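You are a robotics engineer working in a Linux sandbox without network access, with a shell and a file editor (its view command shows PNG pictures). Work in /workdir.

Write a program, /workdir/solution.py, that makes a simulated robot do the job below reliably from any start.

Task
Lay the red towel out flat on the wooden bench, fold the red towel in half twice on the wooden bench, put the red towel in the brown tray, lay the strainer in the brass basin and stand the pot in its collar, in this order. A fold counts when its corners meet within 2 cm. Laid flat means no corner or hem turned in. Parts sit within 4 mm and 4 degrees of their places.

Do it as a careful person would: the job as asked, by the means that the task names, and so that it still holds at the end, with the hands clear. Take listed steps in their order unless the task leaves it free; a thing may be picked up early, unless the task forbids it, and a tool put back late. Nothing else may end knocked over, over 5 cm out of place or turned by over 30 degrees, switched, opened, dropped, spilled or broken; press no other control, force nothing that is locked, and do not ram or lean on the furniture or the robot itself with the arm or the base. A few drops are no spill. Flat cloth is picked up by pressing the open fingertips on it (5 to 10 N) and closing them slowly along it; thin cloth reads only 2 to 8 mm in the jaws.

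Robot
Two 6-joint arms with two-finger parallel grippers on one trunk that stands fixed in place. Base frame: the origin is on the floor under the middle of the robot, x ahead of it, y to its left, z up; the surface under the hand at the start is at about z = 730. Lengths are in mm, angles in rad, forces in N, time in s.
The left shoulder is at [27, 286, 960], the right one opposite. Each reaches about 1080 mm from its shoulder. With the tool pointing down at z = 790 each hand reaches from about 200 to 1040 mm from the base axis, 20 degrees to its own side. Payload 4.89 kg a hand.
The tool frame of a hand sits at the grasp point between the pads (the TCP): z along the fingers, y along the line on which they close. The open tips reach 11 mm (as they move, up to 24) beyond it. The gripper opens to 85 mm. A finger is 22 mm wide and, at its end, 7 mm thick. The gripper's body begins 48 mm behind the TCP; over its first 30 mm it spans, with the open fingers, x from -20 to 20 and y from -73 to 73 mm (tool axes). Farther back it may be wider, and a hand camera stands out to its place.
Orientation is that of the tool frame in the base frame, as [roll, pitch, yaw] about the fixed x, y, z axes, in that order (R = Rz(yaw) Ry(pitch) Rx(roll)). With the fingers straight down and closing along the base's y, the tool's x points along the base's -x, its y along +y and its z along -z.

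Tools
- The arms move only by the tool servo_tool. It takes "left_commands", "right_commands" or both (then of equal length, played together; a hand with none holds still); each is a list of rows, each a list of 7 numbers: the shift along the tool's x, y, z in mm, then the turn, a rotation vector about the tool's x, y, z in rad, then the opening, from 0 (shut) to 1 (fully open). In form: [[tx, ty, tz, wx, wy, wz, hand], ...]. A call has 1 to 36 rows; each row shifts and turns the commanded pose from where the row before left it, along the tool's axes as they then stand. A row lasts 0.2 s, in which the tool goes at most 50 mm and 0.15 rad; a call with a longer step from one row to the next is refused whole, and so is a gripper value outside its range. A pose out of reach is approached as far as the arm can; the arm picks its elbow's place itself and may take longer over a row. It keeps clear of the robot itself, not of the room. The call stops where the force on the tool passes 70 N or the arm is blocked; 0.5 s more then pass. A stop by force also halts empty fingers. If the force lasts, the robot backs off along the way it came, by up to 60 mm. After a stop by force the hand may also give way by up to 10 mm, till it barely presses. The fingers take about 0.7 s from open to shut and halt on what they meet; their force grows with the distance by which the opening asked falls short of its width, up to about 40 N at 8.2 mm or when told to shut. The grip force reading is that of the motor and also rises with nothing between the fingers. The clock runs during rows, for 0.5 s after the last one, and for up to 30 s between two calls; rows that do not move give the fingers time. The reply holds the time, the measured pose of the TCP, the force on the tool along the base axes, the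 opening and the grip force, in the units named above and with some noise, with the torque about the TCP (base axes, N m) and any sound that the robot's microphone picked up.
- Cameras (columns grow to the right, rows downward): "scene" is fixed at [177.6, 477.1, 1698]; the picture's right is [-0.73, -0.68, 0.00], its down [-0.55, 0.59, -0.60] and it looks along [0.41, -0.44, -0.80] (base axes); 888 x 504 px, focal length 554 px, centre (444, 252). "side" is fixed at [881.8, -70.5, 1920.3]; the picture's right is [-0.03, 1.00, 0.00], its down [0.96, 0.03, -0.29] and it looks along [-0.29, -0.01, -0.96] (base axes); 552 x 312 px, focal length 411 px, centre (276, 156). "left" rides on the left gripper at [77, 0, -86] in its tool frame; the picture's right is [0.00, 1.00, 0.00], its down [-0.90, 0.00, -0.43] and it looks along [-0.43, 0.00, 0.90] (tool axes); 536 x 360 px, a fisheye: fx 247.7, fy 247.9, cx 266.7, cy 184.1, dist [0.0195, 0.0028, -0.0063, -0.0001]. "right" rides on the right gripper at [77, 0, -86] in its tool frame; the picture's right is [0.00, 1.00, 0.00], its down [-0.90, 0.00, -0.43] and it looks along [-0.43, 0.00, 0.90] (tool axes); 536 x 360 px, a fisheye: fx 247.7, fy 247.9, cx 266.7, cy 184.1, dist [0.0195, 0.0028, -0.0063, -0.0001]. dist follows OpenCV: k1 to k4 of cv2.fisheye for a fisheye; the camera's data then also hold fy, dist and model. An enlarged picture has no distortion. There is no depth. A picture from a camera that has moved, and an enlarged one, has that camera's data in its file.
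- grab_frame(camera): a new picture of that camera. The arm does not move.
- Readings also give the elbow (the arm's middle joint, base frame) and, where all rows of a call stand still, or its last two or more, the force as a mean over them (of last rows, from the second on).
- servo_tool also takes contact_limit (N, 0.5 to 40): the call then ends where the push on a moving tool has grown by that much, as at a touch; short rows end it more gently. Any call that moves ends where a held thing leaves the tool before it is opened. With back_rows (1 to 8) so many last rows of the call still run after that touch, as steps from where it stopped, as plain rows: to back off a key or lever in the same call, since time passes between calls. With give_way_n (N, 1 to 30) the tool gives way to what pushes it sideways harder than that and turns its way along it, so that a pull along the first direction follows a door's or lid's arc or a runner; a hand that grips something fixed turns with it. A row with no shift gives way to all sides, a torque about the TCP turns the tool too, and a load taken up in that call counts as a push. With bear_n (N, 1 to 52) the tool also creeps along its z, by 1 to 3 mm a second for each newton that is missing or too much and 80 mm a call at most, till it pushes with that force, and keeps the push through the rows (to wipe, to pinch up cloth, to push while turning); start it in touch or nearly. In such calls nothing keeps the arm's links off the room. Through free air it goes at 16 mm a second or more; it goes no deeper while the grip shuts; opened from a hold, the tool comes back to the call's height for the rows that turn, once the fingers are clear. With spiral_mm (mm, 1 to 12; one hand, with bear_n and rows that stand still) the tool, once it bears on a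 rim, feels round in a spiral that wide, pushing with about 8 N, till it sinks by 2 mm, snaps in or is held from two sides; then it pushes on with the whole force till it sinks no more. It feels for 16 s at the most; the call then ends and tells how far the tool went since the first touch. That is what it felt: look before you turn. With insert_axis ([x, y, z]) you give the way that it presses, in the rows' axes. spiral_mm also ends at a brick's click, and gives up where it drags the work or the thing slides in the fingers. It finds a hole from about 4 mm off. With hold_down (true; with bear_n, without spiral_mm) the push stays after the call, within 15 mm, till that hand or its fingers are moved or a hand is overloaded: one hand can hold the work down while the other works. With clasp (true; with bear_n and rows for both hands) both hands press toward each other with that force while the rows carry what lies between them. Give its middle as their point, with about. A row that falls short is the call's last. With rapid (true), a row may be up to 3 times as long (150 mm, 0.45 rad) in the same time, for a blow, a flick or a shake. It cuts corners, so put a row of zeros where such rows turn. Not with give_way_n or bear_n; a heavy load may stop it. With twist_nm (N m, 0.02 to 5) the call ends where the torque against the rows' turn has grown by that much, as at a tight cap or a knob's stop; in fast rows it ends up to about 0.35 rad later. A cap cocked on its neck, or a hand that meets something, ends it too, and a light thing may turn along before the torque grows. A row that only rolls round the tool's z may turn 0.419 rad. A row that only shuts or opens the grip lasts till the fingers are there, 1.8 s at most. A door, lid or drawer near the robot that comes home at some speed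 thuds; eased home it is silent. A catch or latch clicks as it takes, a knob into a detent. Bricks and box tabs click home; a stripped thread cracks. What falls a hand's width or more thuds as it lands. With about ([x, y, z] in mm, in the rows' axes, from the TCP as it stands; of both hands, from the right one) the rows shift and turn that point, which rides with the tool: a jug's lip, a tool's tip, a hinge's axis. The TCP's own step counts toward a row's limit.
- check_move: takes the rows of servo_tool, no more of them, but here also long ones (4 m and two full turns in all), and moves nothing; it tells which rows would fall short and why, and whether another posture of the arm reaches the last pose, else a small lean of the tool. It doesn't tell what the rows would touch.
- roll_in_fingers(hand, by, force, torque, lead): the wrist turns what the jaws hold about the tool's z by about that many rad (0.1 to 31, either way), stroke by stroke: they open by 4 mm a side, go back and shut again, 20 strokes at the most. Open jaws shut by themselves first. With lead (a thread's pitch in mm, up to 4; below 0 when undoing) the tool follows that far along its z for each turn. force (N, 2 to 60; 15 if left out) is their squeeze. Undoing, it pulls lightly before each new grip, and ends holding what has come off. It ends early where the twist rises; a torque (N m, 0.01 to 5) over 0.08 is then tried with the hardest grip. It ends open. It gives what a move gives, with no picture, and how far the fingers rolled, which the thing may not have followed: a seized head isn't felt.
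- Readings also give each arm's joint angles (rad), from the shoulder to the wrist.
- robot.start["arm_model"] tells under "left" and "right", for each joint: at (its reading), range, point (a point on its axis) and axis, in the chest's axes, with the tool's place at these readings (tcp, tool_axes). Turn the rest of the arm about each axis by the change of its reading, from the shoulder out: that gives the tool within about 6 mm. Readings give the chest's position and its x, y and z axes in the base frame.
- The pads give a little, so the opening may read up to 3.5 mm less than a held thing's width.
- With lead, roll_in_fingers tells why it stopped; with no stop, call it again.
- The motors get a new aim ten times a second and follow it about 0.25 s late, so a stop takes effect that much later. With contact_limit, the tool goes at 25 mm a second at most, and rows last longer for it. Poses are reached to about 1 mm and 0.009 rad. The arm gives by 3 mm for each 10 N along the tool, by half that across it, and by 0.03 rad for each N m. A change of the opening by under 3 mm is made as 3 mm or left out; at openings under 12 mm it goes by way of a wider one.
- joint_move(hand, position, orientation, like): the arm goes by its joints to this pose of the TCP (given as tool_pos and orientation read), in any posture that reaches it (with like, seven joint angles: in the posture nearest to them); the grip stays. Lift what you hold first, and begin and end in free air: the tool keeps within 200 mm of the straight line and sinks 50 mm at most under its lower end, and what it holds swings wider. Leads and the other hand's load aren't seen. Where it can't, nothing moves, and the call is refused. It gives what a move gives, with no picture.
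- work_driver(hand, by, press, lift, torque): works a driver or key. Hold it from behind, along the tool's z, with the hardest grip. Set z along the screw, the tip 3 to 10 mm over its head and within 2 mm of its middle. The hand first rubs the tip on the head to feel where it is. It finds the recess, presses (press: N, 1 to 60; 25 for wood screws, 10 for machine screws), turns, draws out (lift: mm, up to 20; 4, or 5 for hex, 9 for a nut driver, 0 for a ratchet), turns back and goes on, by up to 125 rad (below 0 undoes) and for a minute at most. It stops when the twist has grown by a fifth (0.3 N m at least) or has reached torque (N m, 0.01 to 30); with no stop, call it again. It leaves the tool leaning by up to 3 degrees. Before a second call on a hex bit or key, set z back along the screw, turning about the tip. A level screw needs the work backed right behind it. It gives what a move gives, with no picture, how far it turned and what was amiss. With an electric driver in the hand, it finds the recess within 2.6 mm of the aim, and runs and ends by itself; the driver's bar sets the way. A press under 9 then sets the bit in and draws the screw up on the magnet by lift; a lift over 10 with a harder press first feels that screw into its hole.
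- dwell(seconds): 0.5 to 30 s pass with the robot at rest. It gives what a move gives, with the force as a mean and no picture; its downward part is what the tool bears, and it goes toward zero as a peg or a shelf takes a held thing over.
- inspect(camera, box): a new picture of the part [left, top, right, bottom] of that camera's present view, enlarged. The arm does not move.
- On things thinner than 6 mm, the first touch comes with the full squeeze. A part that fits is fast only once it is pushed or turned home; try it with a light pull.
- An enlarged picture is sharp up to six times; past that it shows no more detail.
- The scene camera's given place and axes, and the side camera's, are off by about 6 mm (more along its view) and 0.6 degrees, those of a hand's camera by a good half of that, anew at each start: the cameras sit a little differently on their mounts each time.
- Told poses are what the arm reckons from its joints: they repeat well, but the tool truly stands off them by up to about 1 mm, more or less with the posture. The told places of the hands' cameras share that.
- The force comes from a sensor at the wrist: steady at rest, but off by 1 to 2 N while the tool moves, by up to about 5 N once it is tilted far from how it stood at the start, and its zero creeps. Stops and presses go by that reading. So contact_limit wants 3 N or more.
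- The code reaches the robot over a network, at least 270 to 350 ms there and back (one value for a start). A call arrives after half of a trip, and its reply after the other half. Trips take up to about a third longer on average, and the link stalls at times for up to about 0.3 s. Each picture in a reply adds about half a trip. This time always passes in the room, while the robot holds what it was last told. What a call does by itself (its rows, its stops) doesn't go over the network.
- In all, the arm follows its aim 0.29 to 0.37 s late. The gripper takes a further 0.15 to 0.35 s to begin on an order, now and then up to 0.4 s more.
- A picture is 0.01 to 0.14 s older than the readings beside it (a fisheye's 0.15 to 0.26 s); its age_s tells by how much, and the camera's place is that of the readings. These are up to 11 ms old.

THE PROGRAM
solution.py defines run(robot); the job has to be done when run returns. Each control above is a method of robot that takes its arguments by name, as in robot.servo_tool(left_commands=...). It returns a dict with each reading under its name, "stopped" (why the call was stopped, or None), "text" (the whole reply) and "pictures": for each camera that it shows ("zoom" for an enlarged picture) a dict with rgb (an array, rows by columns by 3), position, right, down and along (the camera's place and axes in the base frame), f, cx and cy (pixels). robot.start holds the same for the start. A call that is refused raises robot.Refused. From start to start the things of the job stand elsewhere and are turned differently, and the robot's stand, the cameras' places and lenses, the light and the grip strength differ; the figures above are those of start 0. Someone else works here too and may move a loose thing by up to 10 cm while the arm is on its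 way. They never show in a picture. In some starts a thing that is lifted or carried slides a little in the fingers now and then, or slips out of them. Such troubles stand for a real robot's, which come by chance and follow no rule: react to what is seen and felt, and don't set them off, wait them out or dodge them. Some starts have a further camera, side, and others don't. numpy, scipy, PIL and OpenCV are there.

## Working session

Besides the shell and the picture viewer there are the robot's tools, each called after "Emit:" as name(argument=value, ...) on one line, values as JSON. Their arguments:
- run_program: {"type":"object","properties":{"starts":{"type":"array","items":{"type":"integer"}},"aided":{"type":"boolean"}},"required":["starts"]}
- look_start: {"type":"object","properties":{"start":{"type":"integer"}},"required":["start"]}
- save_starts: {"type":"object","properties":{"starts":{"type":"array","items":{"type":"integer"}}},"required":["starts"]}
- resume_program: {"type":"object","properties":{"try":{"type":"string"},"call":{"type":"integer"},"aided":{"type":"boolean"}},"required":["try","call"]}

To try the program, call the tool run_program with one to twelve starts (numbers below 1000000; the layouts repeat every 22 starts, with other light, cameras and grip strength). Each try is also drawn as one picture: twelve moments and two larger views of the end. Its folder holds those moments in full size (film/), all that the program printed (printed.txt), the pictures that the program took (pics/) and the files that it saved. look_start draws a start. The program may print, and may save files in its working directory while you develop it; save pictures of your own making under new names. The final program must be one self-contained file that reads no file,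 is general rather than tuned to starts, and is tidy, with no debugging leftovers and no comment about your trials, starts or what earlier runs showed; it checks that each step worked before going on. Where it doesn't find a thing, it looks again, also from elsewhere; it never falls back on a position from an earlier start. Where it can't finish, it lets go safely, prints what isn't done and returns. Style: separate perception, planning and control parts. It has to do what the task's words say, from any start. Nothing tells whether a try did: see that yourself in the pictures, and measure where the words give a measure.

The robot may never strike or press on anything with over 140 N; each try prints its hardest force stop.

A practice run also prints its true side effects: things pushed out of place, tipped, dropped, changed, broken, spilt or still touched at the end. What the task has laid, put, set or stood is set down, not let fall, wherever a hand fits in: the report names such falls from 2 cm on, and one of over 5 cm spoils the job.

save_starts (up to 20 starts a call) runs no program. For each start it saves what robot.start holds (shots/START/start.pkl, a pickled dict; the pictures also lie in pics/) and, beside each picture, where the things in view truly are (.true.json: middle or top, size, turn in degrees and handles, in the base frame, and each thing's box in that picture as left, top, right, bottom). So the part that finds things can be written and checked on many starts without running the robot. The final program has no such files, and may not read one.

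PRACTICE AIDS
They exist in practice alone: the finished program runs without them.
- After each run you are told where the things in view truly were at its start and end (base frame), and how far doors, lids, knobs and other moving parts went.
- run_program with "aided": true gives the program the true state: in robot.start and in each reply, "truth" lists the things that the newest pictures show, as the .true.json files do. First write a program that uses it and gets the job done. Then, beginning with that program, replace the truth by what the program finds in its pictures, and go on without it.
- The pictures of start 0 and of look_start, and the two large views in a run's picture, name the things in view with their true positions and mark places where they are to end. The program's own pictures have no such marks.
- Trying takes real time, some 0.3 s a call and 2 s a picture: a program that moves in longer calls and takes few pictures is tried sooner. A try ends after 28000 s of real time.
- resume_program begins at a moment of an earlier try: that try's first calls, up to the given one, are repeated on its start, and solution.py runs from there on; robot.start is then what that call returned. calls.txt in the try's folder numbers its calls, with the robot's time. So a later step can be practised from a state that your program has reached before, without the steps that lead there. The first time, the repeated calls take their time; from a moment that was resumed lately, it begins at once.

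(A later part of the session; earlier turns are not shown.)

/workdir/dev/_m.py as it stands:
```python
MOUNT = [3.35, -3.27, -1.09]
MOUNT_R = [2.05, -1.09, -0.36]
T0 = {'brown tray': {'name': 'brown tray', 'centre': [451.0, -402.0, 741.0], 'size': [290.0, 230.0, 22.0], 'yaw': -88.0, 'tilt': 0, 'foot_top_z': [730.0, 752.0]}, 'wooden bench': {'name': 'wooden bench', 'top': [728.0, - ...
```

```bash
cd /workdir && cat src/40_control.py src/42_eyes.py src/44_scene.py
```

```text
# ---------------------------------------------------------------------------
# Control
# ---------------------------------------------------------------------------

def retry(times, step, recover):
    for remaining in reversed(range(times)):
        try:
            return step()
        except Trouble:
            recover()
            if not remaining:
                raise


class Arms:
    def __init__(self, robot, bench=None):
        self.robot, self.bench = robot, bench
        self.reading = robot.start
        self.aim = {}
        for hand in HANDS:
            xy = np.array(self.reading[hand + '_tool_pos'][:2])
            self.aim[hand] = Pose(xy, 0.0, easy_yaw(hand, xy), gap=min(self.opening(hand), FULL_GAP))

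    def opening(self, hand):
        return self.reading[hand + '_finger_gap']

    def holds(self, hand, width):
        self.reading = self.robot.dwell(seconds=1.0)
        return self.opening(hand) > width

    def force(self, hand):
        return np.array(self.reading[hand + '_wrist_force'])

    def pose(self, hand):
        axes = Rotation.from_euler('xyz', self.reading[hand + '_orientation']).as_matrix()
        tcp = np.array(self.reading[hand + '_tool_pos'])
        pose = self.aim[hand].but(yaw=easy_yaw(hand, tcp[:2])).with_axes(axes)
        return pose.shifted(tcp - pose.tcp())

    def poses(self, hands=HANDS):
        return {hand: self.pose(hand) for hand in hands}

    def extend(self, way, leg, share):
        """Add the poses for this share of what is left of the leg."""
        goals = {hand: within_reach(hand, way[hand][-1].toward(goal, share), self.bench) for hand, goal in leg.goals.items()}
        ends = {hand: (poses[-1], goals.get(hand, poses[-1])) for hand, poses in way.items()}
        count = leg.rows
        for start, goal in ends.values():
            change = goal.vector() - start.vector()
            count = max(count, np.linalg.norm(change[:3]) / leg.step, dist(start.tcp(), goal.tcp()) / max(leg.step, 45),
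                        (abs(change[3]) + np.hypot(*change[4:6])) / 0.14)
        count = int(np.ceil(count))
        for hand, (start, goal) in ends.items():
            way[hand] += [start.toward(goal, (k + 1) / count) for k in range(count)]

    def waypoints(self, legs):
        way = {hand: [self.pose(hand)] for hand in HANDS if any(hand in leg.goals for leg in legs)}
        for leg in legs:
            if any(overreach(hand, way[hand][-1].toward(goal, 0.5)) and dist(way[hand][-1].xy, goal.xy) > 40
                   for hand, goal in leg.goals.items()):
                self.extend(way, leg, 0.5)
            self.extend(way, leg, 1.0)
        return way

    @staticmethod
    def row(start, goal):
        back = start.axes().T
        turn = Rotation.from_matrix(back @ goal.axes()).as_rotvec()
        opening = 0.0 if goal.squeeze else np.clip(goal.gap / FULL_GAP, 0, 1)
        return [float(v) for v in (*back @ (goal.tcp() - start.tcp()), *turn, opening)]

    def go(self, *legs, **options):
        """Play the legs. Returns whether a touch that was asked for ended them."""
        way = self.waypoints([leg if isinstance(leg, Leg) else Leg(leg) for leg in legs])
        for first in range(0, max(map(len, way.values())) - 1, 36):
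            part = {hand: poses[first:first + 37] for hand, poses in way.items()}
            rows = {hand + '_commands': list(map(self.row, poses, poses[1:])) for hand, poses in part.items()}
            try:
                self.reading = self.robot.servo_tool(**rows, **options)
            except self.robot.Refused as refusal:
                raise Trouble(f'a move was refused: {refusal}') from refusal
            stopped = self.reading['stopped']
            short = 'out of reach' in self.reading['text']
            self.aim.update({hand: poses[0 if stopped or short else -1] for hand, poses in part.items()})
            if stopped and 'as much as was asked' in stopped:
                return True
            if short or stopped:
                raise Trouble(stopped or 'a pose was out of reach')
        return False

    def press(self, poses, newtons):
        """Set the fingertips down on the bench; returns the poses that push with that force."""
        free = {hand: self.force(hand)[2] for hand in poses}
        self.go(Leg(alter(poses, h=12), step=30), Leg(alter(poses, h=0.5), step=6))
        return {hand: pose.but(h=self.pose(hand).h + 0.3 * (self.force(hand)[2] - free[hand] - newtons))
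                for hand, pose in poses.items()}


class Eyes:
    """The hand cameras. mount holds how far each sits off its told place: a shift, then a turn."""

    def __init__(self, robot, arms):
        self.robot, self.arms = robot, arms
        self.mount = {hand: np.zeros(6) for hand in HANDS}
        self.first = {hand: (robot.start['pictures'][hand], arms.pose(hand)) for hand in HANDS}

    def finished(self, hand, picture):
        return dict(remounted(picture, self.mount[hand]), clear=clear_of_fingers(picture, self.arms.pose(hand)))

    def shift(self, hand, by):
        """Correct the camera's place by this much in the base frame, as the hand now stands."""
        picture, then = self.first[hand]
        axes = np.array([picture['right'], picture['down'], picture['along']])
        if np.linalg.norm(by) < 18:
            self.mount[hand][:3] += axes @ then.axes() @ self.arms.pose(hand).axes().T @ [*by, 0]

    def frame(self, hand):
        return self.finished(hand, self.robot.grab_frame(camera=hand)['pictures'][hand])

    def close_up(self, hand, points):
        """An enlarged picture that takes in these points."""
        (picture, then), now = self.first[hand], self.arms.pose(hand)
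        pixels = project(picture, then.tcp() + (points - now.tcp()) @ now.axes() @ then.axes().T)
        size = np.array(picture['rgb'].shape[1::-1])
        low = np.clip(pixels.min(0), [60, 0], size - [120, 60])
        high = np.clip(pixels.max(0), low + 60, size - [60, 0])
        reply = self.robot.inspect(camera=hand, box=[int(v) for v in (*low, *high)])
        return self.finished(hand, reply['pictures']['zoom'])


class Scene:
    """Where the bench, the tray and the brass parts were last seen."""

    def __init__(self, arms, eyes):
        self.arms, self.eyes = arms, eyes
        self.bench, self.tray, self.parts = None, None, {}

    def search(self, hand, poses, finders):
        """Look from one pose after another, till each of the finders has found its thing."""
        found = dict.fromkeys(finders)
        for pose in poses:
            self.arms.go({hand: pose})
            picture = self.eyes.frame(hand)
            found = {name: found[name] or finder(picture) for name, finder in finders.items()}
            if all(found.values()):
                return found
        raise Trouble('not in sight: the ' + ', the '.join(name for name in found if not found[name]))

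    def over_bench(self, *places):
        return [eye_pose(self.bench.low + place[:2], 400, place[2]) for place in places]

    def find_bench(self):
        poses = [eye_pose(np.array(xy), 480, lean=-0.3) for xy in ((430, 330), (380, 120), (520, 540))]
        self.bench = self.arms.bench = self.search('left', poses, {'bench': find_bench})['bench']

    def find_tray(self, *poses):
        poses = poses or self.over_bench((140, 370, 0), (250, 500, 0), (260, 300, -1))
        self.tray = self.search('right', poses, {'tray': partial(find_tray, bench=self.bench)})['tray']
        return self.tray

    def find_towel(self):
        poses = self.over_bench((300, 1020, 0), (300, 760, 0), (520, 950, 0))
        return self.search('left', poses, {'towel': partial(find_towel, bench=self.bench, tray=self.tray, res=2.0)})['towel']

    def find_parts(self, *parts):
        poses = self.over_bench((380, 350, 0), (470, 330, -1.3), (300, 480, 0), (480, 560, -1.3))
        finders = {part.name: partial(spot_part, bench=self.bench, part=part) for part in parts}
        self.parts.update(self.search('right', poses, finders))

    def survey(self):
        self.find_bench()
        self.find_parts(BASIN, STRAINER, POT)
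        self.find_tray()
        first, second = (self.find_tray(eye_pose(self.tray.xy, 450, yaw)) for yaw in (-np.pi / 2, np.pi / 2))
        self.eyes.shift('right', (first.xy - second.xy) / 2)
        self.tray = replace(second, xy=(first.xy + second.xy) / 2)

    def clearance(self, xy):
        return np.min([thing.clearance(xy) for thing in (self.tray, *self.parts.values())], 0)
```

```bash
cd /workdir && cat src/50_towel.py src/70_run.py
```

```text
# ---------------------------------------------------------------------------
# The job: the towel
# ---------------------------------------------------------------------------

class TowelWork:
    """folds: how often the towel has been folded; turns: how often the open towel was laid down anew;
    spreads: tries to open it since it last hung from one hand; misses: grips in a row that caught nothing."""

    def __init__(self, arms, eyes, scene):
        self.arms, self.eyes, self.scene, self.bench = arms, eyes, scene, scene.bench
        self.spot = self.last_held = self.last_seen = work_spot(scene.bench, scene.tray, scene.parts.values())
        self.parked = {'left': Pose(self.spot + [-60, 470], 250), 'right': Pose(self.bench.low + [280, 200], 280)}
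        self.folds = self.turns = self.spreads = self.misses = 0

    def hand_for(self, xy):
        return 'right' if stretch('left', Pose(xy, 0.0)) > 770 or xy[1] < self.spot[1] - 250 else 'left'

    def look_at(self, xy, yaw=0.0, aside=0.0, hand=None):
        hand = hand or ('left' if xy[1] > self.spot[1] - 200 else 'right')
        self.arms.go({**self.parked, hand: eye_pose(xy + [0, aside], 500 - abs(aside) / 3, yaw)})
        return find_towel(self.eyes.close_up(hand, circle(xy, 330)), self.bench, self.scene.tray)

    def look(self):
        towel = self.look_at(self.last_seen) or self.look_at(self.scene.find_towel().middle)
        for yaw in (0.0, np.pi / 2, -np.pi / 2):
            if towel and not towel.whole:
                towel = self.look_at((towel.outline.min(0) + towel.outline.max(0)) / 2, yaw)
        if not towel:
            raise Trouble('the towel is not in sight')
        return towel

    def calibrate(self, towel):
        """Seen from one place with the hand turned half round, the towel shifts by twice the camera's error."""
        first, second = (self.look_at(towel.middle, yaw, hand='left') for yaw in (-np.pi / 2, np.pi / 2))
        if first and second and first.whole and second.whole:
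            self.eyes.shift('left', (first.middle - second.middle) / 2)

    def let_go(self, hands):
        self.arms.go(*letting_go(self.arms.poses(hands)))

    def recover(self):
        """Set down on the work spot whatever is still held, and get the hands off the cloth."""
        arms = self.arms
        shut = arms.poses([hand for hand in HANDS if not arms.holds(hand, 15)])
        if any(arms.opening(hand) > 0.6 and pose.h > 20 for hand, pose in shut.items()):
            shift = self.spot - np.mean([pose.xy for pose in shut.values()], 0)
            raised = {hand: pose.but(h=max(pose.h, 280), gap=0.0) for hand, pose in shut.items()}
            over = {hand: pose.but(xy=pose.xy + shift) for hand, pose in raised.items()}
            arms.go({**self.parked, **raised}, over, alter(over, h=35))
            self.last_seen = self.spot
        low = [hand for hand, pose in arms.poses().items() if hand in shut or pose.h < 60]
        if low:
            self.let_go(low)

    def take(self, pinches):
        arms = self.arms
        above = {hand: pinch.open(110) for hand, pinch in pinches.items()}
        arms.go({**self.parked, **above})
        down = arms.press(above, min(12 + 5 * self.misses, 24))
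        arms.go(down, Leg({hand: pinch.shut(down[hand].h) for hand, pinch in pinches.items()}, rows=10),
                {hand: pinch.shut(down[hand].h + 9) for hand, pinch in pinches.items()})
        self.check_grip(*pinches)

    def check_grip(self, *hands):
        if not all(0.6 < self.arms.opening(hand) < 14 for hand in hands):
            self.misses += 1
            raise Trouble('the cloth was not caught')
        self.misses = 0

    def trail(self, pinch, lift):
        hand = self.hand_for(pinch.xy)
        self.take({hand: pinch})
        self.arms.go({hand: pinch.shut(lift)}, *trail_path(hand, np.minimum(self.spot, self.bench.high - 310)))
        self.last_held, self.last_seen, self.spreads = self.arms.pose(hand).xy, self.spot, 0
        self.let_go([hand])

    def span(self):
        return dist(*(pose.xy for pose in self.arms.poses().values()))

    def spread(self, towel, pinches, slack):
        """Lay the towel down from these two pinches; with slack between them, draw it taut first."""
        arms, plan = self.arms, Spread(pinches, self.spot, towel.middle)
        self.take(plan.pinches)
        arms.go(alter(arms.poses(), h=90))
        if slack:
            arms.go(plan.raised())
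            arms.go(plan.stretched(), contact_limit=4)
            self.check_grip(*HANDS)
        arms.go(*plan.laying(self.span() + (-10 if slack else 12), self.bench.low[0]))
        self.last_held, self.last_seen = self.spot + [150, 0], self.spot
        self.let_go(HANDS)

    def unfold(self, towel):
        tips = [tip for tip in towel.tips if self.scene.clearance(tip.xy) > 45 and not too_far(self.hand_for(tip.xy), tip.xy)]
        if len(tips) < 2 or self.misses > 2:
            return self.trail(fetching(towel, self.scene), 430)
        pinches = {tip: Pinch(tip.xy, tip.inward, 24.0 + 9 * self.misses) for tip in tips}
        hem, ends = best_hem(towel, tips), far_ends(tips)
        if self.spreads < 3 and (hem or dist(ends[0].xy, ends[1].xy) > DIAGONAL):
            self.spreads += 1
            return self.spread(towel, [pinches[tip] for tip in hem or ends], slack=True)
        tip = max(tips, key=lambda tip: dist(tip.xy, self.last_held) + 150 * max(0, tip.cornerness - 0.15))
        return self.trail(pinches[tip].turned(0.0), 120)

    def stroke(self, strokes):
        """Make those of the strokes for which there is room."""
        strokes = [stroke for stroke in strokes if self.scene.clearance(stroke.ends()).min() > 35]
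        for hand in HANDS:
            legs = [leg for stroke in strokes if self.hand_for(stroke.stand) == hand for leg in stroke.legs(hand)]
            if legs:
                self.arms.go({**self.parked, **alter(legs[0].goals, h=100)}, *legs)

    def smooth(self, strokes):
        self.stroke(strokes)
        sheet = read_sheet(self.look())
        if not sheet:
            raise Trouble('the towel lies open no more')
        return sheet

    def sweep(self, sheet):
        """Sweep out the flaps on top for as long as that helps."""
        for margin in (18, 26, 18, 26):
            before, flaps = sheet, sorted(sheet.flaps_on_top()[:6], key=lambda flap: flap.xy[0])
            if flaps:
                sheet = self.smooth([sweeping(flap.xy - flap.outward * (max(flap.depth, 22) + margin), flap.outward)
                                     for flap in flaps])
            if before.missing - sheet.missing <= 0.3 * sum(flap.depth for flap in flaps):
                break
        return sheet

    def curls(self, towel, height):
        """A stroke for each corner that stands higher than this."""
        views = [self.look_at(towel.middle, aside=aside) for aside in (180, -180)]
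        if not all(view and view.whole for view in views):
            raise Trouble('the towel is not where it was')
        standing = corner_heights(*views, parallax=360 / 440) > height
        return list(map(uncurling, towel.corners()[standing], towel.diagonals()[standing]))

    def flatten(self, sheet):
        """Smooth the open towel. Returns it as it then lies, and whether that is flat and in place for folding."""
        sheet, leeway = self.sweep(sheet), min(self.turns, 5)
        if sheet.worst > 24 or abs(sheet.axes[1][1]) < 0.95 or dist(sheet.towel.middle, self.spot) > 70:
            return sheet, False
        curls = self.curls(sheet.towel, 11)
        for _ in range(2):
            if curls:
                sheet = self.smooth(curls)
                curls = self.curls(sheet.towel, 14 + leeway)
        return sheet, not curls and sheet.worst < 10 + leeway

    def fold_once(self, towel):
        self.scene.find_tray()
        plan = FirstFold(towel, self.bench, self.scene.tray)
        self.take(plan.pinches)
        self.arms.go(*plan.legs(), *plan.laid())
        self.folds, self.last_seen = 1, plan.middle
        self.let_go(HANDS)

    def fold_again(self, strip):
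        plan, self.folds = SecondFold(strip, self.scene.tray), 0
        if not plan.possible:
            raise Trouble('the end of the strip does not lie on the rim')
        self.arms.go({OTHER[plan.hand]: self.parked[OTHER[plan.hand]]}, *plan.taking())
        self.check_grip(plan.hand)
        self.arms.go(*plan.turning())
        self.folds, self.last_seen = 2, plan.middle
        self.let_go([plan.hand])

    def stow(self, packet):
        plan = Stowing(packet, self.scene.find_tray())
        self.take({'right': plan.pinch})
        self.arms.go(*plan.onto_rim())
        self.check_grip('right')
        self.arms.go({'left': self.parked['left']}, *plan.into_tray())
        self.last_seen = self.scene.tray.xy
        self.let_go(['right'])
        self.scene.find_tray()

    def step(self):
        """Look at the towel and do the next thing that it needs. Returns whether it lies folded in the tray."""
        towel = self.look()
        if self.folds and not is_folded(towel, self.folds):
            self.folds = 0
        if self.folds == 2:
            clearance = self.scene.tray.clearance(towel.outline)
            if clearance.max() < 0:
                return True
            if clearance.min() > 40:
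                self.stow(towel)
            else:
                self.folds = 0
        elif self.folds:
            self.fold_again(towel)
        elif sheet := read_sheet(towel):
            sheet, flat = self.flatten(sheet)
            if flat:
                self.fold_once(sheet.towel)
            else:
                self.turns += 1
                self.spread(sheet.towel, hem_to_turn(sheet, self.scene), slack=False)
        else:
            self.unfold(towel)
        return False

    def do(self):
        self.calibrate(self.look())
        for _ in range(STEPS):
            try:
                if self.step():
                    return
            except Trouble:
                self.recover()
        raise Trouble('the towel would not go as it should')


# ---------------------------------------------------------------------------
# The job as a whole
# ---------------------------------------------------------------------------

def run(robot):
    arms = Arms(robot)
    eyes = Eyes(robot, arms)
    scene = Scene(arms, eyes)
    brass = BrassWork(arms, eyes, scene)
    steps = [('finding the things', scene.survey),
             ('folding the towel and putting it in the tray', lambda: TowelWork(arms, eyes, scene).do()),
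             ('laying the strainer in the basin', partial(brass.stack, STRAINER)),
             ('standing the pot in its collar', partial(brass.stack, POT))]
    for done, (_, step) in enumerate(steps):
        try:
            step()
        except Trouble as trouble:
            print(f'Stopped: {trouble}. Not done: ' + '; '.join(name for name, _ in steps[done:]) + '.')
            return
```

```bash
cd /workdir && cat src/24_brass.py src/34_stack.py src/60_brass.py
```

```text
# ---------------------------------------------------------------------------
# Perception: the brass parts
# ---------------------------------------------------------------------------

@dataclass(frozen=True)
class Part:
    """A round part. profile: radius and height from the foot up; seat and grip: the heights at
    which it bears the next part and to which the fingertips go; upset: its tilt when it has fallen."""
    name: str
    profile: tuple
    seat: float = 0.0
    grip: float = 0.0
    upset: float = 0.0
    foot: tuple = (0.0, 0.0, 0.0)
    lean: tuple = (0.0, 0.0)

    @property
    def height(self):
        return self.profile[-1][1]

    @property
    def radius(self):
        return max(self.profile)[0]

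    @property
    def middle(self):
        return self.on_axis(max(self.profile)[1])

    @property
    def xy(self):
        return self.middle[:2]

    def place(self, points):
        return self.foot + points @ swing(self.lean).T

    def on_axis(self, height):
        return self.place(np.array([0, 0, height]))

    def clearance(self, xy):
        return np.linalg.norm(xy - self.xy, axis=-1) - self.radius

    def put(self, middle, lean):
        part = replace(self, lean=np.array(lean, float))
        return replace(part, foot=part.foot + (middle - part.middle))

    def seated_in(self, base):
        return replace(self, foot=base.on_axis(base.seat), lean=base.lean)

    def rings(self):
        profile = np.vstack([np.linspace(a, b, int(dist(a, b) / 4) + 1, endpoint=False)
                             for a, b in zip(self.profile, self.profile[1:])] + [self.profile[-1]])
        return np.array([circle(np.zeros(2), radius, height - BENCH_Z, 90) for radius, height in profile])

    def surface(self):
        return self.place(np.vstack(self.rings()))


BASIN = Part('basin', ((56.8, 0), (61.5, 6.9), (68.1, 27.3), (69.2, 40)), seat=32)
STRAINER = Part('strainer', ((64, 0), (65.2, 2.8), (28.6, 2.8), (28.6, 18)), seat=3, grip=5, upset=0.35)
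POT = Part('pot', ((23.2, 0), (25.2, 16.3), (35.6, 30.3), (39.9, 44.2), (36.5, 58.9), (21, 73.8), (20.7, 88.6),
                   (26.9, 96)), grip=71, upset=1.5)


def spot_part(picture, bench, part):
    """The part roughly where a picture from above shows it, or None."""
    h = max(part.profile)[1] + 4
    view = Map(picture, bench.low, bench.high, 2.0, h)
    brass = ndimage.binary_fill_holes((view.yellow > view.wood()[2] + 0.25) | (view.rgb[..., 1] > 228))
    score, xy = view.best_match(brass, part.put(np.zeros(3), (0, 0)).clearance)
    return part.put(at_height(xy, h), (0, 0)) if score > 0.55 else None


def upsets(part):
    """The ways in which a part that has fallen about there may lie."""
    h = 3 + part.radius * np.sin(part.upset)
    return [part.put(at_height(part.xy, h), part.upset * way) for way in direction(np.arange(0, 6.2, np.pi / 6))]


def silhouette(part, picture):
    """The part's points that make its outline in a picture: in its own frame, in pixels, and the way out there."""
    rings = part.rings()
    pixels = project(picture, part.place(rings))
    outward = unit(np.roll(pixels, 1, 1) - np.roll(pixels, -1, 1))[..., ::-1] * [1, -1]
    outward *= np.sign((outward * (pixels - pixels.mean(1, keepdims=True))).sum(-1, keepdims=True))
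    fine = (pixels - pixels.min((0, 1))) * 980 / np.ptp(pixels, axis=(0, 1)).max() + 10.5
    body = np.zeros((1000, 1000), np.uint8)
    for band in zip(fine, fine[1:]):
        cv2.fillConvexPoly(body, cv2.convexHull(np.vstack(band).astype(np.int32)), 1)
    column, row = np.moveaxis((fine + 2 * outward).astype(int), -1, 0)
    keep = (body[row, column] == 0) & sees(picture, pixels + 4 * outward) & sees(picture, pixels - 4 * outward)
    return rings[keep], pixels[keep], outward[keep]


def brass_edges(picture, pixels, outward, reach):
    """How far outward of these pixels, within reach, the brass ends, and whether it is seen to end at all."""
    yellow = colour_layers(picture['rgb'])[2]
    yellow = np.clip(yellow - np.percentile(yellow[picture['clear'] > 0], 40), 0.08, 0.45)
    steps = np.arange(-reach - 3, reach + 3.1, 0.5)
    line = (pixels[:, None] + steps[:, None] * outward[:, None]).astype(np.float32)

    def slope(layer, blur):
        return ndimage.gaussian_filter1d(cv2.remap(layer, line, None, cv2.INTER_LINEAR), blur, axis=1, order=1)

    fall = -slope(yellow, 3) * sees(picture, line + 3 * outward[:, None]) * (1 - 0.4 * abs(steps) / steps[-1])
    rough = steps[np.argmax(fall, 1)]
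    change = (slope(picture['rgb'].astype(np.float32), 1.5) ** 2).sum(-1) * (abs(steps - rough[:, None]) < 3.1)
    return (change ** 2 @ steps) / ((change ** 2).sum(1) + 1e-9), fall.max(1) > 0.015


def match_outline(part, picture, reach):
    """Points of the part's outline, the pixels where the brass ends near them, and the way out in mm a pixel."""
    size = dist(picture['position'], part.on_axis(part.height / 2)) / picture['f']
    points, pixels, outward = silhouette(part, picture)
    if len(points) < 20:
        raise Trouble(f'the {part.name} is out of view')
    offset, found = brass_edges(picture, pixels, outward, reach / size)
    return points, pixels + offset[:, None] * outward, size * outward * found[:, None]


@dataclass
class Fit:
    """share: how much of the part's outline the pictures bear out."""
    part: Part
    share: float
    mount: np.ndarray = None


def fit_part(part, pictures, with_mount=False):
    """Move the part till its outline lies on the brass in all pictures; with_mount, the camera on its hand too."""
    leeway = np.array([10, 10, 3, 0.1, 0.1] + with_mount * [3.5, 3.5, 3.5, 0.006, 0.006, 0.006])

    def state(change):
        views = [remounted(picture, change[5:]) for picture in pictures] if with_mount else pictures
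        return part.put(part.middle + change[:3], part.lean + change[3:5]), views

    def misses(change):
        moved, views = state(change)
        return [((project(view, moved.place(points)) - edge) * outward).sum(1)
                for view, (points, edge, outward) in zip(views, matches)]

    def cost(change, outlier):
        return np.r_[outlier * np.arctan(np.concatenate(misses(change)) / outlier), change / leeway]

    change = np.zeros(len(leeway))
    for reach in (14, 14, 7, 3, 2):
        moved, views = state(change)
        matches = [match_outline(moved, view, reach) for view in views]
        change = optimize.least_squares(cost, change, args=(reach / 3,), x_scale=leeway, max_nfev=15).x
    share = min(((abs(miss) < 1) & outward.any(1)).mean() for miss, (_, _, outward) in zip(misses(change), matches))
    return Fit(state(change)[0], share, change[5:])


def still_there(part, picture):
    return match_outline(part, picture, 5)[2].any(1).mean() > 0.4


def fit_collar(strainer, pictures):
    """The strainer shifted to where the bright rim of its collar is; in the basin it has no outline of its own."""
    shifts = np.stack(np.meshgrid(*[np.arange(-8, 8.1, 0.8)] * 3), -1).reshape(-1, 3)
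    rings = np.array([circle(np.zeros(2), radius, strainer.height - BENCH_Z, 36) for radius in (24.9, 27.3, 29.7)])
    ridge = np.zeros(len(shifts))
    for picture in pictures:
        pixels = project(picture, strainer.place(rings)[:, None] + shifts[:, None])
        inner, rim, outer = ndimage.map_coordinates(colour_layers(picture['rgb'])[0], pixels.T[::-1], order=1).T
        ridge += np.clip(rim - np.maximum(inner, outer), 0, 0.25).mean(1)
    return Fit(replace(strainer, foot=strainer.foot + shifts[np.argmax(ridge)]), 4 * ridge.max() / len(pictures))


# ---------------------------------------------------------------------------
# Planning: the brass parts
# ---------------------------------------------------------------------------

def place_of(part, basin):
    strainer = STRAINER.seated_in(basin)
    return strainer if part.name == strainer.name else part.seated_in(strainer)


def in_line(part, others, yaw):
    """By how many mm the other parts reach into a slanting view of this one."""
    line = part.xy + np.outer([-90, 90], direction(yaw))
    return sum(max(0, part.radius + 10 - other.clearance(line).min()) for other in others)


def side_views(part, others, bench):
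    """Two poses of the right hand that see the part at a slant, clearly and about square to each other."""
    middle = part.on_axis(part.height / 2)
    slant = 0.75 + (middle[2] - BENCH_Z) / 350
    poses = [eye_pose(middle[:2], 290 * np.cos(slant), yaw, slant, slant - 0.45).shifted([0, 0, middle[2] - BENCH_Z])
             for yaw in np.arange(-2.2, 0.9, 0.2)]

    def cost(pair):
        unfit = sum(abs(overreach('right', pose)) + (pose.yaw > 0.1 and pose.camera()[1] < bench.low[1] + 200)
                    for pose in pair)
        return 1000 * unfit + sum(in_line(part, others, pose.yaw) for pose in pair) + 60 * np.cos(pair[0].yaw - pair[1].yaw) ** 2

    return min(combinations(poses, 2), key=cost)


def grip_pose(part, others):
    """The open fingers round the part's top, along its axis."""
    yaw = min(np.arange(-1.8, 0.9, 0.2), key=lambda yaw: in_line(part, others, yaw) + 5 * abs(yaw + 0.4))
    x, y, z = part.on_axis(part.grip)
    return Pose(np.array([x, y]), z - BENCH_Z, yaw, part.lean, 80.0)


def carried(part, start, end):
    """Where a held part is once the hand has gone from start to end."""
    turn = end.axes() @ start.axes().T
    return replace(part, foot=end.tcp() + turn @ (part.foot - start.tcp()),
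                   lean=start.with_axes(turn @ swing(part.lean) @ TOOL_DOWN).lean)


def pose_to_set(part, pose, goal):
    """The pose in which the hand that now holds the part would hold it like goal."""
    turned = pose.tipped(np.subtract(goal.lean, part.lean))
    return turned.shifted(goal.foot - carried(part, pose, turned).foot)


def round_about(pose):
    """The pose, then those close round it, for a part that stops on the rim of its place."""
    ways = direction(np.pi / 3 * np.array([0, 3, 1, 4, 2, 5]))
    return [pose, *(pose.shifted(pose.axes()[:, :2] @ (3.5 * way)) for way in ways)]


def way_round(start, goal, radius, others):
    """Places by way of which a load of this radius passes the other parts."""
    line, places = np.linspace(start, goal, 30)[3:-3], []
    for other in others:
        nearest = line[np.argmin(other.clearance(line))]
        lacking = radius + 22 - other.clearance(nearest)
        if lacking > 0:
            places.append(nearest + lacking * unit(nearest - other.xy))
    return places


def righting(pot):
    """The grip across the lip of a pot that lies on its side, then the poses that turn it upright in the air."""
    x, y, z = pot.on_axis(pot.height)
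    footward, tilt = unit(pot.lean), np.hypot(*pot.lean)
    plans = []
    for angle, flip, turn in product((0.9, 1.15), (-np.pi, 0, np.pi), np.arange(-3, 3.1, 0.5)):
        grip = Pose(np.array([x, y]), z - BENCH_Z, heading(footward) + flip, (tilt - angle) * footward, 80.0).backed(-17)
        poses = [pose_to_set(pot, grip, pot.put(at_height(pot.xy, 66), share * pot.lean)) for share in (1, 0.7, 0.35, 0)]
        last, spin = poses[-1], Rotation.from_euler('z', turn).as_matrix()
        plans.append([grip, *poses, last.but(yaw=last.yaw + turn, lean=spin[:2, :2] @ last.lean)])

    def cost(poses):
        unfit = sum(abs(overreach('right', pose)) + (abs(wrist_roll('right', pose)) > 2.85) for pose in poses)
        return 10 * unfit + 0.2 * abs(poses[-1].yaw - poses[-2].yaw) + np.hypot(*poses[-1].lean)

    return min(plans, key=cost)


# ---------------------------------------------------------------------------
# The job: the brass parts
# ---------------------------------------------------------------------------

class BrassWork:
    """The right hand does all of this."""

    def __init__(self, arms, eyes, scene):
        self.arms, self.eyes, self.scene, self.parts = arms, eyes, scene, scene.parts
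        self.calibrated = False

    def pose(self):
        return self.arms.pose('right')

    def go(self, *poses, step=44.0, rows=1, **options):
        return self.arms.go(*(Leg({'right': pose}, step, rows) for pose in poses), **options)

    def others(self, *parts):
        return [other for other in self.parts.values() if all(other.clearance(part.xy) > 0 for part in parts)]

    def pictures_of(self, part):
        pictures, middle = [], part.on_axis(part.height / 2)
        for pose in side_views(part, self.others(part), self.scene.bench):
            self.go(pose)
            pictures.append(self.eyes.close_up('right', middle + 1.5 * (part.surface() - middle)))
        return pictures

    def measured(self, part, pictures, least=0.4, may_be_upset=False):
        best = fit_part(part, pictures)
        if best.share < least and may_be_upset:
            best = max((fit_part(guess, pictures) for guess in upsets(part)), key=lambda fit: fit.share)
        if best.share < least:
            raise Trouble(f'the {part.name} is not where it was')
        return best.part

    def hover(self, grip):
        """Bring the open hand near this grip and take a picture from there."""
        over = grip.backed(55)
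        self.go(over.but(h=max(over.h, 145)), over)
        return self.eyes.frame('right')

    def calibrate(self):
        strainer = self.parts['strainer']
        pictures = [*self.pictures_of(strainer), self.hover(grip_pose(strainer, self.others(strainer)))]
        self.go(self.pose().but(h=145))
        fit = fit_part(strainer, pictures, with_mount=True)
        if fit.share < 0.5 or np.linalg.norm(fit.mount[:3]) > 20:
            raise Trouble('the strainer is not where it was')
        self.parts['strainer'], self.calibrated = fit.part, True
        self.eyes.mount['right'] += fit.mount

    def grip(self, part, pose):
        width = 2 * part.profile[-1][0]
        if self.go(pose, step=5, contact_limit=6):
            raise Trouble(f'the fingers met the {part.name} from above')
        self.go(pose.but(gap=width), pose.but(gap=width, squeeze=True), rows=3)
        if abs(self.arms.opening('right') - width) > 5:
            raise Trouble(f'the {part.name} was not caught')

    def lift(self, part, z):
        """Raise the held part till its foot is at z, and level it. Returns where it then is."""
        start = self.pose()
        goal = replace(part, foot=np.array([*part.foot[:2], z]), lean=np.zeros(2))
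        self.go(start.shifted([0, 0, (z - part.foot[2]) / 2]), pose_to_set(part, start, goal), step=20)
        return carried(part, start, self.pose())

    def carry(self, part, pose, others):
        start = self.pose()
        places = [*way_round(start.xy, pose.xy, part.radius, others), pose.xy]
        self.go(*(start.but(xy=xy) for xy in places), pose, step=25)

    def lower(self, pose):
        if not self.go(pose, step=3, contact_limit=5):
            raise Trouble('there is nothing to set the part on')

    def let_go(self):
        pose = self.pose().but(gap=80.0, squeeze=False)
        self.go(pose.backed(5), rows=4)
        self.go(pose.backed(50), pose.backed(50).but(h=max(pose.h + 50, 145)))

    def stand_up(self, pot):
        grip, *turning = righting(pot)
        self.measured(pot, [self.hover(grip)])
        self.grip(pot, grip)
        self.go(*(pose.but(gap=self.pose().gap, squeeze=True) for pose in turning), step=20)
        self.lower(self.pose().shifted([0, 0, -35]))
        self.let_go()

    def held_above(self, part, z):
        """Lift the part and see how it sits in the fingers. One picture cannot tell a slight lean."""
        seen = self.measured(self.lift(part, z), [self.eyes.frame('right')])
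        if np.hypot(*seen.lean) < 0.07:
            seen = seen.put(seen.middle, (0, 0))
        return self.lift(seen, z) if seen.foot[2] < z - 5 else seen

    def set_into(self, part, base, others):
        depth = base.height - base.seat
        held = self.held_above(part, base.surface()[:, 2].max() + 4 + part.height - part.grip)
        seated = pose_to_set(held, self.pose(), part.seated_in(base))
        self.carry(part, seated.backed(depth + 6), others)
        if not still_there(self.parts['basin'], self.eyes.frame('right')):
            raise Trouble('the basin is not where it was')
        for pose in round_about(seated):
            self.go(pose.backed(depth + 6), step=5)
            self.lower(pose.backed(-7))
            if self.pose().h < seated.h + depth / 2:
                return self.let_go()
            self.go(self.pose().backed(6), step=5)
        raise Trouble(f'the {part.name} would not go into the {base.name}')

    def check_seat(self, part):
        """Look at the part in its place. If it sits askew, grip it again."""
        basin = self.parts['basin']
        pictures = self.pictures_of(basin if part is STRAINER else place_of(part, basin))
        goal = place_of(part, self.measured(basin, pictures, 0.2))
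        fit = (fit_collar if part is STRAINER else fit_part)(goal, pictures)
        if fit.share < 0.2:
            raise Trouble(f'the {part.name} is not seen in its place')
        self.parts[part.name] = fit.part
        if dist(fit.part.foot, goal.foot) > 3.2 or dist(fit.part.lean, goal.lean) > 0.06:
            grip = grip_pose(fit.part, [])
            self.hover(grip)
            self.grip(part, grip)
            raise Trouble(f'the {part.name} sits askew')

    def try_to_stack(self, part):
        self.scene.find_parts(*{BASIN, part, POT})
        if not self.calibrated:
            self.calibrate()
        pictures = self.pictures_of(self.parts['basin'])
        basin = self.parts['basin'] = self.measured(self.parts['basin'], pictures)
        base = basin if part is STRAINER else fit_collar(place_of(STRAINER, basin), pictures).part
        pictures = self.pictures_of(self.parts[part.name])
        loose = self.measured(self.parts[part.name], pictures, may_be_upset=True)
        if np.hypot(*loose.lean) > 0.8:
            self.stand_up(loose)
            raise Trouble(f'the {part.name} had fallen over')
        grip, others = grip_pose(loose, self.others(loose)), self.others(loose, base)
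        loose = self.measured(loose, [*pictures, self.hover(grip)])
        self.grip(loose, grip)
        taken = self.pose()
        try:
            self.set_into(loose, base, others)
            self.check_seat(part)
        except Trouble:
            if self.pose().squeeze and self.arms.holds('right', 20):
                self.go(self.pose().backed(25), step=10)
                self.carry(part, taken.backed(35), others)
                self.lower(taken.backed(-15))
            raise

    def stack(self, part):
        retry(7, partial(self.try_to_stack, part), self.let_go)
```

```bash
cd /workdir && cat dev/mk.sh dev/debug.py dev/lim.py dev/st.py dev/x.sh dev/ed.py dev/src.py; ls dev
```

```text
#!/bin/bash
cd /workdir; cat src/*.py "$@" dev/debug.py > solution.py; python3 -m py_compile solution.py

# ---- development hooks ----
import pickle, time
class Spy:
    def __init__(s, robot):
        s.r = robot; s.start = robot.start; s.Refused = robot.Refused; s.n = 0; s.truth = {}; s.state = robot.start; s.tag = ''; s.log = open('log.txt', 'w'); s.t0 = time.time(); s.note(robot.start)
        for cam in ('left', 'right', 'scene'):
            if cam not in s.start.setdefault('pictures', {}):
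                o = robot.grab_frame(camera=cam); s.start['pictures'].update(o['pictures'])
                for t in o.get('truth') or []: s.truth[t['name']] = t
        if 'left_tool_pos' not in s.start:
            o = robot.dwell(seconds=.5); s.start.update({k: v for k, v in o.items() if k != 'pictures'})
    def note(s, o):
        for t in o.get('truth') or []: s.truth[t['name']] = t
        if 'left_tool_pos' in o: s.state = o
        for k, p in (o.get('pictures') or {}).items():
            if o is s.start: break
            s.n += 1
            pickle.dump(dict(p, truth=dict(s.truth), state={k: v for k, v in s.state.items() if k not in ('pictures', 'truth')}), open(f'p{s.n:03d}_{s.tag}.pkl', 'wb'))
            t = s.truth.get('red towel', {})
            s.say(f'pic {s.n} {s.tag}', np.array(t.get('own_corners', []), int).tolist(), t.get('lies_open'), t.get('top_z'))
        return o
    def say(s, *a): print(*a, file=s.log, flush=True)
    def __getattr__(s, name):
        def call(**k):
            o = s.note(getattr(s.r, name)(**k))
            if name == 'servo_tool':
                ex = ' | '.join(l[:260] for l in o['text'].split('\n') if not l.startswith(('left_', 'right_', 'time', 'chest', 'left joints', 'right joints', 'truth')))
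                s.say(f"  [{time.time()-s.t0:.0f}] t={o['time']}", *[f"{h[0]} {np.round(np.array(o[h+'_tool_pos'])-[0,0,730],1).tolist()} F{o[h+'_wrist_force']} g{o[h+'_finger_gap']}" for h in HANDS if h+'_commands' in k], ex)
            if name == 'servo_tool' and 'reach' in o['text']: s.say('   joints', o['left_joint angles'], o['right_joint angles'])
            if name == 'check_move': s.say('check', o['text'][:400].replace('\n', ' | '))
            return o
        return call
_run = run
def run(robot):
    global SPY
    SPY = Spy(robot)
    try: _run(SPY)
    except Exception as e:
        import traceback; SPY.say(traceback.format_exc()); print('EXC', repr(e)[:150])
def corners(): return np.array(SPY.truth['red towel']['own_corners'])
def pic(cam, box=None, tag=''):
    SPY.tag = tag
    o = SPY.grab_frame(camera=cam) if box is None else SPY.inspect(camera=cam, box=[int(v) for v in box])
    return next(iter(o['pictures'].values()))
def _tagged(cls, names):
    for n in names:
        def mk(f, n):
            def g(self, *a, **k):
                SPY.tag = n; SPY.say('==', n)
                try: return f(self, *a, **k)
                except Trouble as e: SPY.tag = n+'X'; SPY.say('!!', n, e); raise
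            return g
        if hasattr(cls, n): setattr(cls, n, mk(getattr(cls, n), n))
_tagged(TowelWork, ['trail', 'spread', 'stroke', 'curls', 'fold_once', 'fold_again', 'stow'])

_tagged(BrassWork, ['try_to_stack', 'calibrate', 'grip', 'set_into', 'check_seat', 'stand_up'])
_tagged(Scene, ['find_bench', 'find_tray', 'find_parts'])
_NAMES = {'basin': 'brass basin', 'strainer': 'brass strainer', 'pot': 'brass water pot'}
def _fit(f):
    def g(part, pictures, **k):
        r = f(part, pictures, **k); q = r.part; t = SPY.truth.get(_NAMES[q.name]); c = q.on_axis(q.height/2)
        SPY.say('fit', q.name, len(pictures), c.round(1), 'lean', np.degrees(q.lean).round(1), 'dfoot', (q.foot-part.foot).round(1), 'share %.2f' % r.share, t and ((c-t['centre']).round(1).tolist(), t['tilt']))
        return r
    return g
fit_part, fit_collar = _fit(fit_part), _fit(fit_collar)

_ei = Eyes.__init__
def _eyes_init(self, *a): _ei(self, *a); SPY.truth['mount'] = self.mount
Eyes.__init__ = _eyes_init
_tagged(TowelWork, ['calibrate', 'recover'])
def _bench(f):
    def g(self):
        f(self); b = self.bench
        SPY.truth.setdefault('wooden bench', {'top': [*(b.low + b.high) / 2, 730]})
    return g
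Scene.find_bench = _bench(Scene.find_bench)

def _logged(name, show):
    f = globals()[name]
    def g(*a, **k):
        r = f(*a, **k); SPY.say('--', name, show(r, *a)); return r
    globals()[name] = g
_logged('corner_heights', lambda r, *a: r.round().ravel())
_logged('is_folded', lambda r, t, n: (n, r, t.size().round(), round(t.share, 3), round(Checks(t, 1).disorder(), 3)))
_logged('read_sheet', lambda r, t: (round(t.share, 2), r and [(int(f.depth), int(np.degrees(heading(f.outward))), 'T' * any(f is g for g in r.flaps_on_top())) for f in r.flaps]))
_step = TowelWork.step
def _limited(self):
    if getattr(self, 'stowed', 0):
        SPY.tag = 'end'; is_folded(self.look(), 2); raise RuntimeError('done')
    if SPY.state['time'] > TMAX and not self.folds: raise RuntimeError('time')
    return _step(self)
TowelWork.step = _limited
_stow = TowelWork.stow
def _stowing(self, p): _stow(self, p); self.stowed = 1
TowelWork.stow = _stowing
TMAX = 400
import sys,re,numpy as np
from itertools import combinations
S=lambda v:str(np.asarray(v).tolist()).replace(' ','')
for d in sys.argv[1:]:
    print(d[5:],end=' '); idx=None; last=None; t=0
    for l in open(d+'/log.txt'):
        m=re.search(r' t=([\d.]+)',l)
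        if m: t=float(m[1])
        if l.startswith('!!'): print(' {'+l.strip()[3:90]+'} ',end='')
        if l.startswith('pic') and '[[' in l: last=np.array(eval(l[l.index('[['):l.index(']]')+2]))-[0,0,730]; tail=l[l.index(']]')+2:].split()
        if l.startswith('== '):
            n=l[3:].strip(); print({'trail':'t','spread':'S','stroke':'k','curls':'c','recover':'R','stow':' STOW','try_to_stack':' B','stand_up':'U','shear':'D'}.get(n,''),end='')
            if n=='fold_once':
                K=last; c=K[:,:2]-K[:,:2].mean(0); idx=[np.argmax(c@s) for s in ([-1,-1],[1,-1],[1,1],[-1,1])]; print(f'\n  t={t:.0f} flat z',S(K[idx,2]),*tail,end='')
        if l.startswith('-- is_folded'):
            r=re.sub(r'np\.\w+\(|array\(|[()]|np\.| |_','',l[13:].strip()).replace('.,',',').replace('.]',']'); K=last[idx]
            if r[0]=='1': print(' f1 R',S(K[0]-K[1]),'L',S(K[3]-K[2]),r[2:],end=' ')
            else: print('\n   f2',*[k+S(K[:,i]-(K[2,i] if i<2 else 0)) for i,k in enumerate('xyz')],'P%.0f D%.0f'%tuple(max(np.linalg.norm((a-b)[:n]) for a,b in combinations(K,2)) for n in (2,3)),r[2:],end=' ')
    print(f' end t={t:.0f}')
#!/bin/bash
cd /workdir; echo "$3" > dev/_o.py; dev/rs.sh $1 dev/_o.py dev/pr.py dev/$2.py; date +%T
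def sub(f, a, b):
    f = '/workdir/src/' + f
    s = open(f).read(); assert s.count(a) == 1, (f, a, s.count(a)); open(f, 'w').write(s.replace(a, b))
def between(f, a, b, new):
    f = '/workdir/src/' + f
    s = open(f).read(); assert s.count(a) == 1, (f, a, s.count(a)); i = s.index(a); j = s.index(b, i + 1) if b else len(s); open(f, 'w').write(s[:i] + new + s[j:])
import glob,pickle,sys
for _f in sorted(glob.glob('/workdir/src/*.py')): exec(open(_f).read())
def load(f):
    """picture with mount and finger mask, bench, tray (truth)"""
    p=pickle.load(open(f,'rb')); T=p['truth']; s=p['state']
    hand=min(HANDS,key=lambda h:dist(s[h+'_tool_pos'],p['position']))
    class R: start=s
    pose=Arms(R).pose(hand)
    q=dict(remounted(p,T['mount'][hand]),clear=clear_of_fingers(p,pose),hand=hand,pose=pose)
    bx,by,_=T['wooden bench']['top']; bench=Bench([bx,by]-BENCH_SIZE/2,[bx,by]+BENCH_SIZE/2)
    t=T.get('brown tray'); tray=t and Tray(np.array(t['centre'][:2]),np.radians(t['yaw']+90))
    return q,bench,tray
_m.py
_o.py
_p.py
base.py
bl.sh
calls.sh
cen.py
debug.py
e1.py
e10.py
e11.py
e12.py
e13.py
e14.py
e15.py
e16.py
e17.py
e18.py
e19.py
e2.py
e20.py
e21.py
e22.py
e23.py
e24.py
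e25.py
e26.py
e27.py
e28.py
e29.py
e3.py
e30.py
e31.py
e32.py
e33.py
e34.py
e35.py
e36.py
e37.py
e38.py
e39.py
e4.py
e40.py
e41.py
e42.py
e43.py
e44.py
e45.py
e46.py
e47.py
e48.py
e49.py
e5.py
e50.py
e51.py
e52.py
e53.py
e54.py
e55.py
e56.py
e57.py
e58.py
e59.py
e6.py
e60.py
e61.py
e62.py
e63.py
e64.py
e65.py
e66.py
e67.py
e68.py
e69.py
e7.py
e70.py
e71.py
e72.py
e73.py
e8.py
e9.py
ed.py
fl.py
folded.txt
gr.py
hist.py
last.sh
lib.py
lib2.py
lim.py
m.png
m1.png
m2.png
mk.sh
mk_ol.py
mont.py
moved.py
pr.py
prof.py
raw.py
rs.sh
seg0.py
setup.py
show.py
src.py
st.py
summ.py
summ2.py
t_br0.py
t_br1.py
t_br2.py
t_br3.py
t_br4.py
t_br5.py
t_c1.py
t_c2.py
t_c3.py
t_col.py
t_corn.py
t_curl.py
t_lat.py
t_mask.py
t_mesh.py
t_scene.py
t_sheet.py
t_tray.py
t_tray2.py
tl.py
top.py
uc.py
vis.py
x.sh
```

```bash
cd /workdir && grep -h -B1 "joints" runs/114_*/log.txt | cut -c1-420 | head -50; cat dev/rs.sh dev/setup.py dev/pr.py dev/t_curl.py
```

```text
  [902] t=333.9 l [184.7, 323.0, 275.5] F[-0.1, -3.2, 0.1] g1.6 r [180.2, -187.7, 269.0] F[0.0, 4.8, 1.2] g1.1 left hand out of reach, approached as far as the arm can: row 14 (row 14: the arm would meet the robot's body; short by 8.0 mm and 0.0 rad)
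   joints [-0.225, -0.522, 0.0, 2.276, 1.077, 1.618, -1.571] [0.239, -0.517, 0.0, 2.285, 1.354, 1.307, -1.145]
--
  [917] t=355.4 l [245.7, 420.5, 308.4] F[16.0, 2.9, 5.4] g3.0 r [226.4, -107.0, 308.4] F[-0.3, 1.1, 0.1] g1.5 left hand out of reach, approached as far as the arm can: row 10 (row 10: the arm would meet the robot's body; short by 17.0 mm and 0.017 rad) | the left upper arm leant on something, up to 18 N
   joints [-1.148, -0.499, 0.0, 2.22, 0.899, 1.424, 0.49] [0.215, -0.513, 0.0, 2.276, 1.539, 0.97, -1.216]
--
  [718] t=286.2 l [230.8, 299.8, 259.6] F[-1.3, -2.6, 0.1] g2.7 r [228.2, -219.1, 223.6] F[1.0, 1.3, -2.0] g2.3 left hand out of reach, approached as far as the arm can: row 14 (row 14: the arm would meet the robot's body; short by 39.0 mm and 0.0 rad)
   joints [-0.478, -0.492, 0.0, 2.325, 1.108, 1.358, -1.81] [-0.129, -0.473, 0.0, 2.409, 1.391, 1.203, 1.628]
--
  [357] t=144.2 l [234.0, 303.3, 261.9] F[1.3, -0.6, 2.9] g2.1 r [232.7, -206.1, 224.1] F[-0.1, 3.0, -0.4] g2.5 left hand out of reach, approached as far as the arm can: row 14 (row 14: the arm would meet the robot's body; short by 40.0 mm and 0.0 rad)
   joints [-0.529, -0.497, 0.0, 2.327, 1.091, 1.344, -1.876] [-0.106, -0.476, 0.0, 2.416, 1.426, 1.157, 1.637]
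--
  [620] t=235.3 l [233.2, 318.1, 276.3] F[1.1, 1.6, 2.7] g0.8 r [231.4, -215.9, 269.4] F[-0.3, 0.5, -1.0] g2.5 left hand out of reach, approached as far as the arm can: row 13 (row 13: the arm would meet the robot's body; short by 11.0 mm and 0.0 rad)
   joints [-0.572, -0.531, 0.0, 2.293, 1.052, 1.382, -1.969] [0.002, -0.525, 0.0, 2.292, 1.36, 1.279, -1.506]
--
  [453] t=182.2 l [176.7, 289.4, 290.0] F[0.3, -2.5, 1.4] g1.5 r [174.9, -208.1, 267.5] F[0.4, 2.1, -0.3] g2.4 left hand out of reach, approached as far as the arm can: row 19 (row 19: the arm would meet the robot's body; short by 24.0 mm and 0.0 rad)
   joints [-0.173, -0.531, 0.0, 2.25, 1.014, 1.51, 1.81] [0.185, -0.522, 0.0, 2.286, 1.281, 1.349, -1.094]
--
  [574] t=223.3 l [177.1, 290.4, 289.8] F[0.6, -3.0, 1.9] g2.0 r [174.8, -209.9, 268.2] F[-0.5, 2.7, -0.5] g1.5 left hand out of reach, approached as far as the arm can: row 19 (row 19: the arm would meet the robot's body; short by 24.0 mm and 0.0 rad)
   joints [-0.18, -0.531, 0.0, 2.25, 1.014, 1.51, 1.805] [0.176, -0.532, 0.0, 2.288, 1.278, 1.351, -1.1]
#!/bin/bash
cd /workdir
python3 - "$1" > dev/_m.py <<'PY'
import sys,glob,pickle
F=sorted(glob.glob(f'/workdir/runs/{sys.argv[1]}/p*.pkl')); T=pickle.load(open(F[-1],'rb'))['truth']; T0=pickle.load(open(F[min(6,len(F)-1)],'rb'))['truth']
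print('MOUNT =', T['mount']['left'][:3].round(2).tolist()); print('MOUNT_R =', T['mount']['right'][:3].round(2).tolist())
print('T0 =', {k:T0[k] for k in ('brown tray','wooden bench','brass basin') if k in T0})
PY
shift; dev/mk.sh dev/_m.py dev/setup.py "$@"
def setup(robot, mount=None):
    T = SPY.truth
    for k in T0: T.setdefault(k, T0[k])
    if 'wooden bench' not in T: pic('left', None, 'cal')
    bx, by, _ = T['wooden bench']['top']; bench = Bench([bx, by]-BENCH_SIZE/2, [bx, by]+BENCH_SIZE/2)
    a = Arms(robot, bench); eyes = Eyes(robot, a); scene = Scene(a, eyes); scene.bench = bench
    t = T.get('brown tray', {'centre': [bx-270, by-250], 'yaw': -90}); scene.tray = Tray(np.array(t['centre'][:2]), np.radians(t['yaw']+90))
    scene.parts['basin'] = BASIN.put(np.array(T.get('brass basin', {'centre': [bx-40, by-180, 755]})['centre']), (0, 0))
    if mount is not None: eyes.mount['left'][:3] = mount; eyes.mount['right'][:3] = MOUNT_R
    SPY.tag = 'look'
    return TowelWork(a, eyes, scene)
def sc(p, r=170, tag='sc'):
    P = SPY.start['pictures']['scene']; px = project(P, np.array(p, float)); k = r * P['f'] / dist(p, P['position'])
    pic('scene', [max(0, px[0]-k), max(0, px[1]-k), min(887, px[0]+k), min(503, px[1]+k)], tag)
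def near(w, xy, yaw, hand='left', d=130, lean=.55):
    a = w.arms; P = Pose(np.zeros(2), 0, yaw, lean*direction(yaw))
    ray = P.axes() @ unit([-.12, 0, 1]); P = P.shifted(np.array([*xy, 735]) - (d+75)*ray - P.camera())
    a.go({hand: P.but(h=P.h+60)}, {hand: P}); SPY.tag = 'z'; return w.eyes.close_up(hand, circle(xy, 45, 5))
def spread_(): K = corners(); return [(K[:, i] - (K[2, i] if i < 2 else 730)).astype(int).tolist() for i in range(3)] + [round(max(dist(a[:n], b[:n]) for a, b in combinations(K, 2))) for n in (2, 3)]
def say(tag, hand='left'): print(tag, corners()[2, :2], *spread_(), SPY.truth['red towel']['top_z'], SPY.state[hand + '_finger_gap'])
def zoom(tag, hand='left', box=(117, 70, 417, 290)): pic(hand, box, tag); say(tag, hand)
def scn(tag, c, r=200, z=760, hand='left'): sc([*c, z], r, tag); say(tag, hand)
IDX = [0, 1, 2, 3]
def order():
    global IDX
    K = corners(); r = sorted(np.argsort(K[:, 1])[:2], key=lambda k: -K[k, 2]); l = sorted(np.argsort(K[:, 1])[2:], key=lambda k: K[k, 2]); IDX = r + l
def spread_(): K = corners()[IDX]; return [(K[:, i] - (K[2, i] if i < 2 else 730)).astype(int).tolist() for i in range(3)] + [round(max(dist(a[:n], b[:n]) for a, b in combinations(K, 2))) for n in (2, 3)]
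exec(open('/workdir/dev/src.py').read())
import os
rows=[]
for d in sorted(glob.glob('/workdir/runs/097_*')+glob.glob('/workdir/runs/114_*')):
    L=open(d+'/log.txt').read().split('\n')
    for i,l in enumerate(L):
        if l.startswith('-- corner_h'):
            ps=[m for m in L[:i] if m.startswith('pic')][-2:]; fs=[glob.glob(d+'/p%03d_*'%int(m.split()[1]))[0] for m in ps]
            rows.append(fs)
pickle.dump(rows,open('/tmp/curl_pairs.pkl','wb'))
E=[]
for fs in rows:
    Q=[load(f) for f in fs]; T=[find_towel(*q) for q in Q]; H=corner_heights(*T,360/440).ravel()
    K=np.array(Q[0][0]['truth']['red towel']['own_corners']); C=T[0].corners().reshape(4,2); z=np.array([K[np.argmin(np.linalg.norm(K[:,:2]-c,axis=1)),2]-731 for c in C])
    E+=list(zip(z,H))
E=np.array(E)
for a,b in ((0,1),(1,4),(4,7),(7,10),(10,13),(13,30)): s=E[(E[:,0]>=a)&(E[:,0]<b),1]; print(a,b,len(s),np.sort(s).round().astype(int).tolist() if len(s)<30 else np.percentile(s,[25,50,75,90,100]).round())
print(Q[0][0]['rgb'].shape,Q[0][0]['f'])
```

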